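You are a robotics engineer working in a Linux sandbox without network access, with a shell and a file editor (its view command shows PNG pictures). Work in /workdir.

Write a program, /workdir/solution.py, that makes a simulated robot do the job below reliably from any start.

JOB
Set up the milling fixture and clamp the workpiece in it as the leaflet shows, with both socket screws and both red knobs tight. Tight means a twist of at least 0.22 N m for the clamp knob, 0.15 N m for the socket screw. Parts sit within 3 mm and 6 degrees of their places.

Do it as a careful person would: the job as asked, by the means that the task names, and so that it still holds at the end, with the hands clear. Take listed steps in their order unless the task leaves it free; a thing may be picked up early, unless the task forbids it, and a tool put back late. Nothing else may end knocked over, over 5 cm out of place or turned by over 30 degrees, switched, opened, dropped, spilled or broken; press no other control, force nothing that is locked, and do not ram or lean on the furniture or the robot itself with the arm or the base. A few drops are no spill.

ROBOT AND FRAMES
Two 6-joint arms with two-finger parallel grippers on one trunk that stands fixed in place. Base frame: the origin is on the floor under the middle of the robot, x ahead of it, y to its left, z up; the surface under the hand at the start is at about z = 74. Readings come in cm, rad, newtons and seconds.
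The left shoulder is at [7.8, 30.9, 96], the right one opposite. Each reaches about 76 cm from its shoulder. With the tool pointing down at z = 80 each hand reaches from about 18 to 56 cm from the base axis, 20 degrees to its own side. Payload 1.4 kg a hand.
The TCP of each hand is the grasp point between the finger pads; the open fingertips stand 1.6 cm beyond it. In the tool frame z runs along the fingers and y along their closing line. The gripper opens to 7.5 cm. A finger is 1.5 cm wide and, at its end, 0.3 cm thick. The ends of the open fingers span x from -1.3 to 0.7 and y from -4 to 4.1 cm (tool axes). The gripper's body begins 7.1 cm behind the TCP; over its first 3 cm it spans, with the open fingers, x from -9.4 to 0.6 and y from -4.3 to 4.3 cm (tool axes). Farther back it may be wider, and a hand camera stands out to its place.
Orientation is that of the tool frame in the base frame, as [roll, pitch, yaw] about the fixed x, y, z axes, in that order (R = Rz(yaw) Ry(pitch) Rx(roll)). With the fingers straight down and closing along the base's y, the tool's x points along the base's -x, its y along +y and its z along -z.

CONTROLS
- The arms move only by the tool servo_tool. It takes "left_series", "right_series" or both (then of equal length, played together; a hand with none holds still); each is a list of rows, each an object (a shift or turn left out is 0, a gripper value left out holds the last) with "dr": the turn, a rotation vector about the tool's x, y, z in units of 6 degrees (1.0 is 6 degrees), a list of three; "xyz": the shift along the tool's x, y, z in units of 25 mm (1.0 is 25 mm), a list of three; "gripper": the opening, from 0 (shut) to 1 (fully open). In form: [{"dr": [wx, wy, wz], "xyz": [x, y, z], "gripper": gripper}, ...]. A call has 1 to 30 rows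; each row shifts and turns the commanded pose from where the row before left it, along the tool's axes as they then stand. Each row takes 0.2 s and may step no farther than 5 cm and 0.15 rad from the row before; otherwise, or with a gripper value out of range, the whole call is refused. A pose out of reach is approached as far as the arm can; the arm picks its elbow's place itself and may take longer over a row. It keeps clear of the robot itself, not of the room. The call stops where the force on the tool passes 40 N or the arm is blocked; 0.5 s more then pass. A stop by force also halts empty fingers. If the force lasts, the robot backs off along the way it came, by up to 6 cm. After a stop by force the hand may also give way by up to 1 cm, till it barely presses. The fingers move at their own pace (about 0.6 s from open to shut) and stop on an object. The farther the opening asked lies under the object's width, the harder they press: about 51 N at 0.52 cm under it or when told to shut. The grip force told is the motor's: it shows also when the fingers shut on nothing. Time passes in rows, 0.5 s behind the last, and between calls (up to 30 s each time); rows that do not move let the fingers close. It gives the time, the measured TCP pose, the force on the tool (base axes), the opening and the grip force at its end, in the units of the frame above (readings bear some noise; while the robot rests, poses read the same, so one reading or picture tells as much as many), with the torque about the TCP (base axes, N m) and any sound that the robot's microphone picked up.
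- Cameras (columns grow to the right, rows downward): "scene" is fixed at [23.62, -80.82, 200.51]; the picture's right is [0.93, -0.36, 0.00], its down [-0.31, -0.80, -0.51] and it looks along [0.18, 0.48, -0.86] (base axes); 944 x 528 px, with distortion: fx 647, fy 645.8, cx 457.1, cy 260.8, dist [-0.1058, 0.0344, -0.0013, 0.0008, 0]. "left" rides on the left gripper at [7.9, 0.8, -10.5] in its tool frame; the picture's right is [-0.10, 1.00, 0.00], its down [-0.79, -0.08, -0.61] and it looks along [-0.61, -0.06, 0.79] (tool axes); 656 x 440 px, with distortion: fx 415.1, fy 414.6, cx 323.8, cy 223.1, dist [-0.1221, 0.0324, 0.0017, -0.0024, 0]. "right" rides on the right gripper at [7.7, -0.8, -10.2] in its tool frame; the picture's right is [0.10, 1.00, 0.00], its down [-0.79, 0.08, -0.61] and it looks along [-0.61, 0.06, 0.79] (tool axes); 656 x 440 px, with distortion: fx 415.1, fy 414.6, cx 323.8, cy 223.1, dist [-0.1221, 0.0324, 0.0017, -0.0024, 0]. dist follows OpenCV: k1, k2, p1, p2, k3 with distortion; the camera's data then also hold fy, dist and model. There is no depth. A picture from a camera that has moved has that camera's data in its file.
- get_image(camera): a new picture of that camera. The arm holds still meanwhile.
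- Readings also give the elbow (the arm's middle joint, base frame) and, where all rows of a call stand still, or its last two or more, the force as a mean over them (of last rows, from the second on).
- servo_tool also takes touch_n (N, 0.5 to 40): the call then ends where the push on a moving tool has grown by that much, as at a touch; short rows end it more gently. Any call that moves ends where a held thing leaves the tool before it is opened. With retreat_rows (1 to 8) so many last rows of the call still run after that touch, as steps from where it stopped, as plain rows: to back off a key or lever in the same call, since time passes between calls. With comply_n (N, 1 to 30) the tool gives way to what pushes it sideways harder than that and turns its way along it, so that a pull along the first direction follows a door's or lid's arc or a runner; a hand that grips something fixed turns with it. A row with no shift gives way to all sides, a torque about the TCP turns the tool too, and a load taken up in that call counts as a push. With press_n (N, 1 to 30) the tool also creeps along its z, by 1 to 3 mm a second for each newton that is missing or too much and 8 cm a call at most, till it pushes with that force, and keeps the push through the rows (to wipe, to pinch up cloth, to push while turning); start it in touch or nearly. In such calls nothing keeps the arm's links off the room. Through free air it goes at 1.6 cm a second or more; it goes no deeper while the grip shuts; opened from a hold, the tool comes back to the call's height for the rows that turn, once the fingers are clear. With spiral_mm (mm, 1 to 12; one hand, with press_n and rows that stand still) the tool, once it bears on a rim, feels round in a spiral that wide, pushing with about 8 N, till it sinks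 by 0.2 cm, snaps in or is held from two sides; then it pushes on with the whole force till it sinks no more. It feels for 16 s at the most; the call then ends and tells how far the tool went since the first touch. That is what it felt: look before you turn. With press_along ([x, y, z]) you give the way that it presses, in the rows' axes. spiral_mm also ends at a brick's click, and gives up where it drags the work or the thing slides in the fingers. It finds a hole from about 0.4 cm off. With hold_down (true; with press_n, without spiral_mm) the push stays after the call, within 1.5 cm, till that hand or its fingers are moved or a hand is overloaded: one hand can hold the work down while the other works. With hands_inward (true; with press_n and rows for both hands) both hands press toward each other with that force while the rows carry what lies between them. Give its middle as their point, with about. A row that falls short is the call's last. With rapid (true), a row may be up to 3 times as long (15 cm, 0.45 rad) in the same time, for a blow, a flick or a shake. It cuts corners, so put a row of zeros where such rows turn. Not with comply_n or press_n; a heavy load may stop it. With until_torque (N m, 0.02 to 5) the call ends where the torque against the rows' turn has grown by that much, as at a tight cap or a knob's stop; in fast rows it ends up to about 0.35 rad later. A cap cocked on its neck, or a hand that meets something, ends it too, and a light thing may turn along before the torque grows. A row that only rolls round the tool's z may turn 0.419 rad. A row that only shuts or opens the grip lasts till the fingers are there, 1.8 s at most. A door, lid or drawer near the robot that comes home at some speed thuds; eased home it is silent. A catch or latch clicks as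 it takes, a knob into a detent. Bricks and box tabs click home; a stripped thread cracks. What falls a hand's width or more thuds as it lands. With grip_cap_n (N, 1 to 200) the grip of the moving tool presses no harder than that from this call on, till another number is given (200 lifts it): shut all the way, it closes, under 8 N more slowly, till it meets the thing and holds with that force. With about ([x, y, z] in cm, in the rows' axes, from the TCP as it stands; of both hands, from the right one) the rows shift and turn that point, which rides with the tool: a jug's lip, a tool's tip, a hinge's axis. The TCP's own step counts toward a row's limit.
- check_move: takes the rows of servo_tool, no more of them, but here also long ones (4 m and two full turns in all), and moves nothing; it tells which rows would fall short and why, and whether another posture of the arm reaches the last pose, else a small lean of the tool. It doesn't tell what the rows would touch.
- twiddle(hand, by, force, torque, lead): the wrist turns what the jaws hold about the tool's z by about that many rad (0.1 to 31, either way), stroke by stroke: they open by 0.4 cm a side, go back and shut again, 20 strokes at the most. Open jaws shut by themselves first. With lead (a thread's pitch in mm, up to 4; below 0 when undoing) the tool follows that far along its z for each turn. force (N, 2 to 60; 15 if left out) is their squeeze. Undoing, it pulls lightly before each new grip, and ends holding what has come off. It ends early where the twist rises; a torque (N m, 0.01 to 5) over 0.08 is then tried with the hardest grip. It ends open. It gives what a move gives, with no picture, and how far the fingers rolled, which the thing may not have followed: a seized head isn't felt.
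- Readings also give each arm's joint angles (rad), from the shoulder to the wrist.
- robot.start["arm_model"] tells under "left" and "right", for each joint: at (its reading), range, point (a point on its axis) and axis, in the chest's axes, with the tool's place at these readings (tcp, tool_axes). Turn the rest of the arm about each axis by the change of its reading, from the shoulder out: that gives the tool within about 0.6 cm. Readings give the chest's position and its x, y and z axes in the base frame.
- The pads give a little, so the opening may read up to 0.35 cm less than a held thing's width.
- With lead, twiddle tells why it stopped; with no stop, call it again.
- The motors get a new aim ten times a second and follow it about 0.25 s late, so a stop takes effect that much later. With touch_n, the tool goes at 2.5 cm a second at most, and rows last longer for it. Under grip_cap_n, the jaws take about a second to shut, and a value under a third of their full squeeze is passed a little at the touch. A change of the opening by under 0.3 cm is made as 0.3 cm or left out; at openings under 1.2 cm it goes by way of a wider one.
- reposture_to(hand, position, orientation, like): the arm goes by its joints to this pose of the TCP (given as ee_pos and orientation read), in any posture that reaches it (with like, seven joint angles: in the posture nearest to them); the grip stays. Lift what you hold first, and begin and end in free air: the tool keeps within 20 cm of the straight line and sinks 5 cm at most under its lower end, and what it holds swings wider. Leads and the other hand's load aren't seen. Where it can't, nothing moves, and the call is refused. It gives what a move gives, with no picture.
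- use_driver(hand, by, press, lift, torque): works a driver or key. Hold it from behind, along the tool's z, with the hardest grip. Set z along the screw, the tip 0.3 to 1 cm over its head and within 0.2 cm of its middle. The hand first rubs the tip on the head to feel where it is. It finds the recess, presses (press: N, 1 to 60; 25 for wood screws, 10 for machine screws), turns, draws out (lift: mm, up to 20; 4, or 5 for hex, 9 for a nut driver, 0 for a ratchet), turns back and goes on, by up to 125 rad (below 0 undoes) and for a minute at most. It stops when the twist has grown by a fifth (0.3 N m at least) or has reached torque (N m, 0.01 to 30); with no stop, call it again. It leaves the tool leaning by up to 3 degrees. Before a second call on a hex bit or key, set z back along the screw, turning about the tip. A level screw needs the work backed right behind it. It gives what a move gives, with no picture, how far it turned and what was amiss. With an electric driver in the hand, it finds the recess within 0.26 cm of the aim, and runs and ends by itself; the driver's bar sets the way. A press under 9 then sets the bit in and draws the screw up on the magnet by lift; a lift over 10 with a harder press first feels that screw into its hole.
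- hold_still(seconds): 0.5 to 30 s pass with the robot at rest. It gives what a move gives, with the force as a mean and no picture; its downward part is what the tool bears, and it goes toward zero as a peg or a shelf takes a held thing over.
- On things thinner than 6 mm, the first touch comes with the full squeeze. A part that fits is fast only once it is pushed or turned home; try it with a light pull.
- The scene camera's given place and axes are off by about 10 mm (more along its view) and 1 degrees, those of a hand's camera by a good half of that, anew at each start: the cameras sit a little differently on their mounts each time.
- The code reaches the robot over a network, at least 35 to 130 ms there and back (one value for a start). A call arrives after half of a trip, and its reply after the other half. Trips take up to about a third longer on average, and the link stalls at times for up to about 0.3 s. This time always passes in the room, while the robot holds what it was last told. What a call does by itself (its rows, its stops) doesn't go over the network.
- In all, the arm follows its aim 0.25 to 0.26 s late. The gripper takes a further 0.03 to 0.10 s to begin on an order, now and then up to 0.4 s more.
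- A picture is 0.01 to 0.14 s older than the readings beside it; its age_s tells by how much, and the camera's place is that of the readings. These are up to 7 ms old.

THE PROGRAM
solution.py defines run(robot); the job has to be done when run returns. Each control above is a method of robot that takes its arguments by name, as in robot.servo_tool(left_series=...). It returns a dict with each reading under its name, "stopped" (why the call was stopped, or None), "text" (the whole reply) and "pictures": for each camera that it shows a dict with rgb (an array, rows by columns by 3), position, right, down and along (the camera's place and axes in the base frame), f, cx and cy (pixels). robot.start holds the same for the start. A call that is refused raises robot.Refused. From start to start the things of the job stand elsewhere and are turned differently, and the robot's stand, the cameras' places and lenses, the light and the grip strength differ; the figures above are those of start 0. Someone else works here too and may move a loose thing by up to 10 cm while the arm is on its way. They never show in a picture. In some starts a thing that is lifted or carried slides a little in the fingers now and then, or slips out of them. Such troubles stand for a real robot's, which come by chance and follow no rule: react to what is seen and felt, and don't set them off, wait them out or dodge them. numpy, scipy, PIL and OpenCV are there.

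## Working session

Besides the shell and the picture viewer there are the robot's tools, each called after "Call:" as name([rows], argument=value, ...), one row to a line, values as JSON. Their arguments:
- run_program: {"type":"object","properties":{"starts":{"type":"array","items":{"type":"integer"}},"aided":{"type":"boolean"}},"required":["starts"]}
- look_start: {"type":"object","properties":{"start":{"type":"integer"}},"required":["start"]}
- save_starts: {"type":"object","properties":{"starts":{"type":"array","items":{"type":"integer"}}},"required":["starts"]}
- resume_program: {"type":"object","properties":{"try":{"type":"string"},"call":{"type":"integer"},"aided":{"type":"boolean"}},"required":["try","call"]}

Start 0 reads:
t: 0.0
left_ee_pos: [28.06, 42.99, 98.54]
left_orientation: [3.138, -0.031, -3.128]
left_ft_force: [0.2, 0.3, 0.4]
left_wrist_torque: [0.0, 0.03, -0.02]
left_opening: 7.5
left_grasp_force: 0.1
left_joint angles: [-0.449, 0.112, 0.0, 1.693, 1.365, 1.587, -0.435]
left_elbow: [10.42, 32.09, 122.22]
right_ee_pos: [30.15, -14.69, 102.07]
right_orientation: [-3.138, 0.014, -3.126]
right_ft_force: [1.2, -0.3, 0.0]
right_wrist_torque: [0.01, -0.01, 0.02]
right_opening: 7.5
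right_grasp_force: 0.2
right_joint angles: [0.499, 0.202, 0.0, 1.438, 1.489, 1.58, 0.483]
right_elbow: [12.39, -26.5, 121.9]
chest position: [-0.01, -0.0, 95.99]
chest axes: [[1.0, 0.0, 0.0], [0.0, 1.0, 0.0], [0.0, 0.0, 1.0]]
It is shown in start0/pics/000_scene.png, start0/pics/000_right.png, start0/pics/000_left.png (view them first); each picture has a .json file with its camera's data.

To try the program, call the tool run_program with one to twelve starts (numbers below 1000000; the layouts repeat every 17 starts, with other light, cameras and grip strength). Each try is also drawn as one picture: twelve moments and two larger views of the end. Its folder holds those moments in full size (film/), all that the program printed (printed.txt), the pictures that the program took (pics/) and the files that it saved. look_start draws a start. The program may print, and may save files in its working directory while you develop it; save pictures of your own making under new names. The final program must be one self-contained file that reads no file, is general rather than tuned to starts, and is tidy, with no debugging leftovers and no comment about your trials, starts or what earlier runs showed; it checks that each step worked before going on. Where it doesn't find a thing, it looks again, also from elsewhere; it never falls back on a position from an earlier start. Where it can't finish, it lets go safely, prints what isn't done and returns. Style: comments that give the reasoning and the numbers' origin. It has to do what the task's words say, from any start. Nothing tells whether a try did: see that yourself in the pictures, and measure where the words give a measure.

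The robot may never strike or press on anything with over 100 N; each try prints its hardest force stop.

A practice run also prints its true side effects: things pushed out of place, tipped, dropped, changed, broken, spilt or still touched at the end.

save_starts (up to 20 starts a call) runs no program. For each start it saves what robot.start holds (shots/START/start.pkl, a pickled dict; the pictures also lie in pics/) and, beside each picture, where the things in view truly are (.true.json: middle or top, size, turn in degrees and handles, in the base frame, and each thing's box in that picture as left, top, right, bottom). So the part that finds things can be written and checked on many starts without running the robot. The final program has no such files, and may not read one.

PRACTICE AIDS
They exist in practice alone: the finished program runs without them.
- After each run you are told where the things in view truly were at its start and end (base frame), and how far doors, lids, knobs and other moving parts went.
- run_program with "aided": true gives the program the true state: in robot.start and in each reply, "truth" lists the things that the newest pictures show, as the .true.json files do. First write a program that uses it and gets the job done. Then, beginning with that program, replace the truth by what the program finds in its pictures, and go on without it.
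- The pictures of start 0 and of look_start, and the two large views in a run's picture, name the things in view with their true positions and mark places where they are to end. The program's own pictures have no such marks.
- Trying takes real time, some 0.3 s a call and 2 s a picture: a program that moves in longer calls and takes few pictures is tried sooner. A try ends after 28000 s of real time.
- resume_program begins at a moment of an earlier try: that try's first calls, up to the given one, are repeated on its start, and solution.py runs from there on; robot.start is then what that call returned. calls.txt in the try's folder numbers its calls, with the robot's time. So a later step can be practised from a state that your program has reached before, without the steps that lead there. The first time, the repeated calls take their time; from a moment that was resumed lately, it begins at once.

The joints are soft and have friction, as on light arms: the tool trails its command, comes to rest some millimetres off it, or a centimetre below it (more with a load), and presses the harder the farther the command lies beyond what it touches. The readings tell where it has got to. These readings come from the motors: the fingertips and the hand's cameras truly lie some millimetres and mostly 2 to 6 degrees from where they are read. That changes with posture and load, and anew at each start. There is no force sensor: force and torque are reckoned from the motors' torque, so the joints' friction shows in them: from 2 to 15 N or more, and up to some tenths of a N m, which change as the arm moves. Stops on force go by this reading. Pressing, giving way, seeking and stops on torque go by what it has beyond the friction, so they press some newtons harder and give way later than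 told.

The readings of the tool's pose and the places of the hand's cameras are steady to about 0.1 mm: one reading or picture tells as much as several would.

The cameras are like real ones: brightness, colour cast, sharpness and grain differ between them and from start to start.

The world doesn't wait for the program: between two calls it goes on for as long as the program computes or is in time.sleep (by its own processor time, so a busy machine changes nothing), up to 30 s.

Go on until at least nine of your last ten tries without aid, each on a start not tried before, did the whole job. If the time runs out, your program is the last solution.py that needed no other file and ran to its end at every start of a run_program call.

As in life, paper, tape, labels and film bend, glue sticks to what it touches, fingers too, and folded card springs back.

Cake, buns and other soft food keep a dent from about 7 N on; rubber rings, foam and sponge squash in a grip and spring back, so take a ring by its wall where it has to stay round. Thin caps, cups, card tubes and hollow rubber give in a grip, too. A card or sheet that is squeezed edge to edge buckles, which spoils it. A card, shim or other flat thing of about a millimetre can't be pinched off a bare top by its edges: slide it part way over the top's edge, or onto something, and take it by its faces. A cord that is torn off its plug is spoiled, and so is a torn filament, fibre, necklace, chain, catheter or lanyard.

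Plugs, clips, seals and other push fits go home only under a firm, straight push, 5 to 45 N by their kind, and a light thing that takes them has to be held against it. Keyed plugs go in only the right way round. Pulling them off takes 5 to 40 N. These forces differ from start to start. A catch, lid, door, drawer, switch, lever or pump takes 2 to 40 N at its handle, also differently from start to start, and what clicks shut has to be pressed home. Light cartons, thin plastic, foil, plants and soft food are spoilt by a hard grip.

```bash
cd /workdir; ls -laR . | head -50; cat start0/pics/*.json; nproc; free -g; python3 -c "import cv2, numpy, scipy; print(cv2.__version__, numpy.__version__, scipy.__version__)"
```

```text
.:
total 16
drwxr-xr-x  4 agent agent 4096 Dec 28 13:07 .
drwxr-xr-x 22 root  root  4096 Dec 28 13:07 ..
drwxr-xr-x  2 agent agent 4096 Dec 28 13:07 pics
drwxr-xr-x  3 agent agent 4096 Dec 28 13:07 start0

./pics:
total 8
drwxr-xr-x 2 agent agent 4096 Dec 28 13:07 .
drwxr-xr-x 4 agent agent 4096 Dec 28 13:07 ..

./start0:
total 12
drwxr-xr-x 3 agent agent 4096 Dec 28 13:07 .
drwxr-xr-x 4 agent agent 4096 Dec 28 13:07 ..
drwxr-xr-x 2 agent agent 4096 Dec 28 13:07 pics

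./start0/pics:
total 1252
drwxr-xr-x 2 agent agent   4096 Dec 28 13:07 .
drwxr-xr-x 3 agent agent   4096 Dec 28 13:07 ..
-rw-r--r-- 1 agent agent    272 Jan  1  1970 000_left.json
-rw-r--r-- 1 agent agent 336077 Jan  1  1970 000_left.png
-rw-r--r-- 1 agent agent    276 Jan  1  1970 000_right.json
-rw-r--r-- 1 agent agent 339515 Jan  1  1970 000_right.png
-rw-r--r-- 1 agent agent    275 Jan  1  1970 000_scene.json
-rw-r--r-- 1 agent agent 577936 Jan  1  1970 000_scene.png
{"position": [20.47, 43.68, 109.25], "right": [0.0827, 0.9966, 0.0], "down": [0.8064, -0.0669, 0.5877], "along": [0.5856, -0.0487, -0.8092], "f": 415.1, "cx": 323.8, "cy": 223.1, "fy": 414.6, "dist": [-0.1221, 0.0324, 0.0017, -0.0024, 0], "model": "radial", "age_s": 0.05}{"position": [22.35, -15.48, 112.09], "right": [-0.1142, 0.9935, -0.0045], "down": [0.7759, 0.092, 0.6241], "along": [0.6203, 0.0678, -0.7813], "f": 415.1, "cx": 323.8, "cy": 223.1, "fy": 414.6, "dist": [-0.1221, 0.0324, 0.0017, -0.0024, 0], "model": "radial", "age_s": 0.046}{"position": [23.62, -80.82, 200.51], "right": [0.9334, -0.3588, 0.0], "down": [-0.308, -0.8015, -0.5126], "along": [0.1839, 0.4785, -0.8586], "f": 647.0, "cx": 457.1, "cy": 260.8, "fy": 645.8, "dist": [-0.1058, 0.0344, -0.0013, 0.0008, 0], "model": "radial", "age_s": 0.037}2
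               total        used        free      shared  buff/cache   available
Mem:               3           0           3           0           0           3
Swap:              0           0           0
4.12.0 2.3.5 1.16.1
```

View /workdir/start0/pics/000_scene.png

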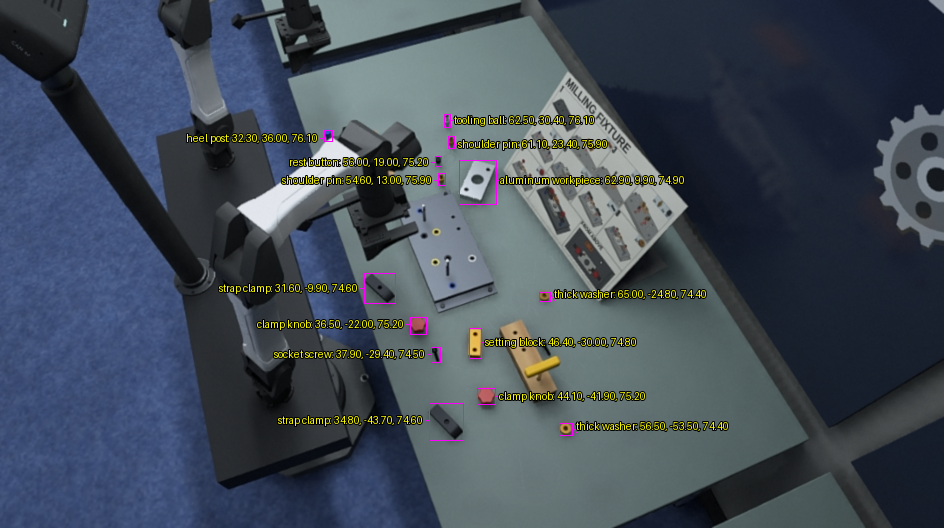

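View /workdir/start0/pics/000_right.png

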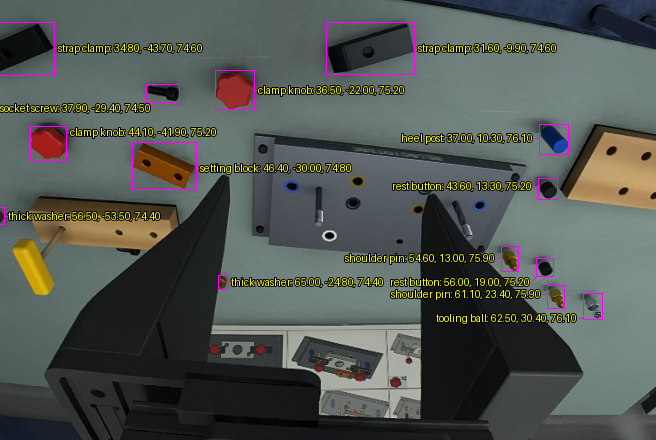

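View /workdir/start0/pics/000_left.png

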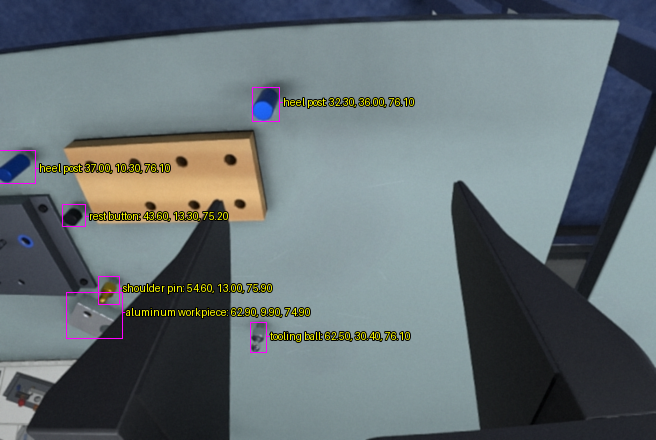

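Call:
save_starts(starts=[0,1,2,3,4,5,6,7,8,9,10,11,12,13,14,15,16])

```text
shots/0: start.pkl, pics/000_scene.true.json, pics/000_right.true.json, pics/000_left.true.json
shots/1: start.pkl, pics/000_scene.true.json, pics/000_right.true.json, pics/000_left.true.json
shots/2: start.pkl, pics/000_scene.true.json, pics/000_right.true.json, pics/000_left.true.json
shots/3: start.pkl, pics/000_scene.true.json, pics/000_right.true.json, pics/000_left.true.json
shots/4: start.pkl, pics/000_scene.true.json, pics/000_right.true.json, pics/000_left.true.json
shots/5: start.pkl, pics/000_scene.true.json, pics/000_right.true.json, pics/000_left.true.json
shots/6: start.pkl, pics/000_scene.true.json, pics/000_right.true.json, pics/000_left.true.json
shots/7: start.pkl, pics/000_scene.true.json, pics/000_right.true.json, pics/000_left.true.json
shots/8: start.pkl, pics/000_scene.true.json, pics/000_right.true.json, pics/000_left.true.json
shots/9: start.pkl, pics/000_scene.true.json, pics/000_right.true.json, pics/000_left.true.json
shots/10: start.pkl, pics/000_scene.true.json, pics/000_right.true.json, pics/000_left.true.json
shots/11: start.pkl, pics/000_scene.true.json, pics/000_right.true.json, pics/000_left.true.json
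shots/12: start.pkl, pics/000_scene.true.json, pics/000_right.true.json, pics/000_left.true.json
shots/13: start.pkl, pics/000_scene.true.json, pics/000_right.true.json, pics/000_left.true.json
shots/14: start.pkl, pics/000_scene.true.json, pics/000_right.true.json, pics/000_left.true.json
shots/15: start.pkl, pics/000_scene.true.json, pics/000_right.true.json, pics/000_left.true.json
shots/16: start.pkl, pics/000_scene.true.json, pics/000_right.true.json, pics/000_left.true.json
```

```bash
cd /workdir; ls -R shots/0; cat shots/0/pics/000_scene.true.json; echo; python3 -c "
import pickle
d=pickle.load(open('shots/0/start.pkl','rb'))
for k,v in d.items():
    if k=='pictures':
        for c,p in v.items(): print(c,{a:(b if a!='rgb' else b.shape) for a,b in p.items()})
    else: print(k,':',v)
"
```

```text
shots/0:
pics
start.pkl

shots/0/pics:
000_left.json
000_left.png
000_left.true.json
000_right.json
000_right.png
000_right.true.json
000_scene.json
000_scene.png
000_scene.true.json
{"time_s": 0.0, "things": [{"name": "rest button", "centre": [56.0, 19.0, 75.2], "size": [1.6, 1.6, 2.4], "yaw": -86.0, "tilt": 0, "foot_top_z": [74.0, 76.4], "box": [435, 156, 441, 166]}, {"name": "rest button", "centre": [43.6, 13.3, 75.2], "size": [1.6, 1.6, 2.4], "yaw": -178.0, "tilt": 0, "foot_top_z": [74.0, 76.4]}, {"name": "shoulder pin", "centre": [61.1, 23.4, 75.9], "size": [1.6, 1.6, 3.9], "yaw": 106.0, "tilt": 0, "foot_top_z": [74.0, 77.9], "box": [448, 136, 454, 148]}, {"name": "shoulder pin", "centre": [54.6, 13.0, 75.9], "size": [1.6, 1.6, 3.9], "yaw": 173.0, "tilt": 0, "foot_top_z": [74.0, 77.9], "box": [438, 173, 445, 185]}, {"name": "heel post", "centre": [32.3, 36.0, 76.1], "size": [1.6, 1.6, 4.2], "yaw": 127.0, "tilt": 0, "foot_top_z": [74.0, 78.2], "box": [324, 130, 332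, 141]}, {"name": "heel post", "centre": [37.0, 10.3, 76.1], "size": [1.6, 1.6, 4.2], "yaw": -26.0, "tilt": 0, "foot_top_z": [74.0, 78.2]}, {"name": "tooling ball", "centre": [62.5, 30.4, 76.1], "size": [1.6, 1.6, 4.2], "yaw": -54.0, "tilt": 0, "foot_top_z": [74.0, 78.2], "box": [444, 114, 450, 127]}, {"name": "aluminum workpiece", "centre": [62.9, 9.9, 74.9], "size": [11.2, 5.6, 1.8], "yaw": -131.0, "tilt": 0, "foot_top_z": [74.0, 75.8], "box": [459, 160, 496, 204]}, {"name": "strap clamp", "centre": [31.6, -9.9, 74.6], "size": [7.6, 2.4, 1.2], "yaw": 115.0, "tilt": 0, "foot_top_z": [74.0, 75.2], "box": [364, 273, 395, 303]}, {"name": "thick washer", "centre": [56.5, -53.5, 74.4], "size": [2.2, 2.2, 0.8], "yaw": 152.0, "tilt": 0, "foot_top_z": [74.0, 74.8], "box": [559, 423, 572, 435]}, {"name": "strap clamp", "centre": [34.8, -43.7, 74.6], "size": [7.6, 2.4, 1.2], "yaw": 113.0, "tilt": 0, "foot_top_z": [74.0, 75.2], "box": [429, 403, 463, 440]}, {"name": "thick washer", "centre": [65.0, -24.8, 74.4], "size": [2.2, 2.2, 0.8], "yaw": -133.0, "tilt": 0, "foot_top_z": [74.0, 74.8], "box": [539, 292, 550, 301]}, {"name": "setting block", "centre": [46.4, -30.0, 74.8], "size": [6.0, 2.4, 1.6], "yaw": 67.0, "tilt": 0, "foot_top_z": [74.0, 75.6], "box": [469, 328, 481, 358]}, {"name": "clamp knob", "centre": [36.5, -22.0, 75.2], "size": [3.6, 3.6, 2.4], "yaw": 49.0, "tilt": 0, "foot_top_z": [74.0, 76.4], "box": [410, 317, 426, 334]}, {"name": "clamp knob", "centre": [44.1, -41.9, 75.2], "size": [3.6, 3.6, 2.4], "yaw": -138.0, "tilt": 0, "foot_top_z": [74.0, 76.4], "box": [477, 388, 495, 404]}, {"name": "socket screw", "centre": [37.9, -29.4, 74.5], "size": [1.3, 1.3, 3.0], "yaw": -153.0, "tilt": 81, "foot_top_z": [73.5, 75.5], "box": [431, 347, 440, 362]}]}
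stopped : None
text : t: 0.0
left_ee_pos: [28.06, 42.99, 98.54]
left_orientation: [3.138, -0.031, -3.128]
left_ft_force: [0.2, 0.3, 0.4]
left_wrist_torque: [0.0, 0.03, -0.02]
left_opening: 7.5
left_grasp_force: 0.1
left_joint angles: [-0.449, 0.112, 0.0, 1.693, 1.365, 1.587, -0.435]
left_elbow: [10.42, 32.09, 122.22]
right_ee_pos: [30.15, -14.69, 102.07]
right_orientation: [-3.138, 0.014, -3.126]
right_ft_force: [1.2, -0.3, 0.0]
right_wrist_torque: [0.01, -0.01, 0.02]
right_opening: 7.5
right_grasp_force: 0.2
right_joint angles: [0.499, 0.202, 0.0, 1.438, 1.489, 1.58, 0.483]
right_elbow: [12.39, -26.5, 121.9]
chest position: [-0.01, -0.0, 95.99]
chest axes: [[1.0, 0.0, 0.0], [0.0, 1.0, 0.0], [0.0, 0.0, 1.0]]
t : 0.0
left_ee_pos : [28.06, 42.99, 98.54]
left_orientation : [3.138, -0.031, -3.128]
left_ft_force : [0.2, 0.3, 0.4]
left_wrist_torque : [0.0, 0.03, -0.02]
left_opening : 7.5
left_grasp_force : 0.1
left_joint angles : [-0.449, 0.112, 0.0, 1.693, 1.365, 1.587, -0.435]
left_elbow : [10.42, 32.09, 122.22]
right_ee_pos : [30.15, -14.69, 102.07]
right_orientation : [-3.138, 0.014, -3.126]
right_ft_force : [1.2, -0.3, 0.0]
right_wrist_torque : [0.01, -0.01, 0.02]
right_opening : 7.5
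right_grasp_force : 0.2
right_joint angles : [0.499, 0.202, 0.0, 1.438, 1.489, 1.58, 0.483]
right_elbow : [12.39, -26.5, 121.9]
chest position : [-0.01, -0.0, 95.99]
chest axes : [[1.0, 0.0, 0.0], [0.0, 1.0, 0.0], [0.0, 0.0, 1.0]]
scene {'position': array([ 23.62, -80.82, 200.51]), 'right': array([ 0.9334, -0.3588,  0.    ]), 'down': array([-0.308 , -0.8015, -0.5126]), 'along': array([ 0.1839,  0.4785, -0.8586]), 'f': 647.0, 'cx': 457.1, 'cy': 260.8, 'fy': 645.8, 'dist': array([-0.1058,  0.0344, -0.0013,  0.0008,  0.    ]), 'model': 'radial', 'age_s': 0.037, 'rgb': (528, 944, 3)}
right {'position': array([ 22.35, -15.48, 112.09]), 'right': array([-0.1142,  0.9935, -0.0045]), 'down': array([0.7759, 0.092 , 0.6241]), 'along': array([ 0.6203,  0.0678, -0.7813]), 'f': 415.1, 'cx': 323.8, 'cy': 223.1, 'fy': 414.6, 'dist': array([-0.1221,  0.0324,  0.0017, -0.0024,  0.    ]), 'model': 'radial', 'age_s': 0.046, 'rgb': (440, 656, 3)}
left {'position': array([ 20.47,  43.68, 109.25]), 'right': array([0.0827, 0.9966, 0.    ]), 'down': array([ 0.8064, -0.0669,  0.5877]), 'along': array([ 0.5856, -0.0487, -0.8092]), 'f': 415.1, 'cx': 323.8, 'cy': 223.1, 'fy': 414.6, 'dist': array([-0.1221,  0.0324,  0.0017, -0.0024,  0.    ]), 'model': 'radial', 'age_s': 0.05, 'rgb': (440, 656, 3)}
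arm_model : {'left': {'at': [-0.4489, 0.11135, 0.0, 1.69262, 1.36502, 1.58685, -0.43511], 'range': [[-2.58309, 3.01942], [-1.53589, 2.05949], [0.0, 0.0], [0.03491, 3.05433], [-1.53589, 1.53589], [0.03491, 3.10669], [-2.05949, 2.05949]], 'point': [[6.0, 30.0, -4.09], [7.8, 30.87, 0.0], [7.8, 30.87, 0.0], [10.44, 32.14, 26.24], [33.17, 43.09, 26.42], [36.54, 44.72, 18.91], [32.87, 43.01, 15.49]], 'axis': [[0.0, 0.0, -1.0], [-0.434, 0.9009, 0.0], [0.0, 0.0, 0.0], [-0.434, 0.9009, 0.0], [-0.434, 0.9009, 0.0], [0.9006, 0.4339, -0.0272], [0.0315, -0.0027, 0.9995]], 'slides': [False, False, False, False, False, False, False], 'tcp': [28.06, 42.99, 2.54], 'tool_axes': [[-0.9994, -0.0137, 0.0315], [-0.0136, 0.9999, 0.0031], [-0.0315, 0.0027, -0.9995]]}, 'right': {'at': [0.49899, 0.20176, 0.0, 1.4385, 1.48964, 1.58005, 0.48328], 'range': [[-2.58309, 3.01942], [-1.53589, 2.05949], [0.0, 0.0], [0.03491, 3.05433], [-1.53589, 1.53589], [0.03491, 3.10669], [-2.05949, 2.05949]], 'point': [[6.0, -30.0, -4.09], [7.75, -29.04, 0.0], [7.75, -29.04, 0.0], [12.4, -26.51, 25.86], [34.23, -14.61, 30.15], [37.77, -12.69, 22.8], [34.36, -14.58, 19.22]], 'axis': [[0.0, 0.0, 1.0], [-0.4785, 0.8781, 0.0], [0.0, 0.0, 0.0], [-0.4785, 0.8781, 0.0], [-0.4785, 0.8781, 0.0], [-0.878, -0.4785, -0.0117], [0.0147, -0.0024, -0.9999]], 'slides': [False, False, False, False, False, False, False], 'tcp': [30.15, -14.68, 6.06], 'tool_axes': [[-0.9998, -0.0156, -0.0147], [-0.0155, 0.9999, -0.0027], [0.0147, -0.0024, -0.9999]]}}
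```

```bash
cd /workdir; mkdir -p v; python3 -c "
import cv2,numpy as np
for g in range(3):
    ims=[cv2.imread(f'shots/{s}/pics/000_scene.png') for s in range(g*6,min(17,g*6+6))]
    while len(ims)<6: ims.append(ims[0]*0)
    for i,im in enumerate(ims): cv2.putText(im,str(g*6+i),(10,40),0,1.2,(0,255,255),2)
    cv2.imwrite(f'v/m{g}.png',np.vstack([np.hstack(ims[i:i+2]) for i in (0,2,4)]))
"; python3 -c "import torch" ; pip list 2>/dev/null; which gcc g++ cc clang
```

```text
Traceback (most recent call last):
  File "<string>", line 1, in <module>
    import torch
ModuleNotFoundError: No module named 'torch'
which: no gcc in (/usr/local/sbin:/usr/local/bin:/usr/sbin:/usr/bin:/sbin:/bin)
which: no g++ in (/usr/local/sbin:/usr/local/bin:/usr/sbin:/usr/bin:/sbin:/bin)
which: no cc in (/usr/local/sbin:/usr/local/bin:/usr/sbin:/usr/bin:/sbin:/bin)
which: no clang in (/usr/local/sbin:/usr/local/bin:/usr/sbin:/usr/bin:/sbin:/bin)
```

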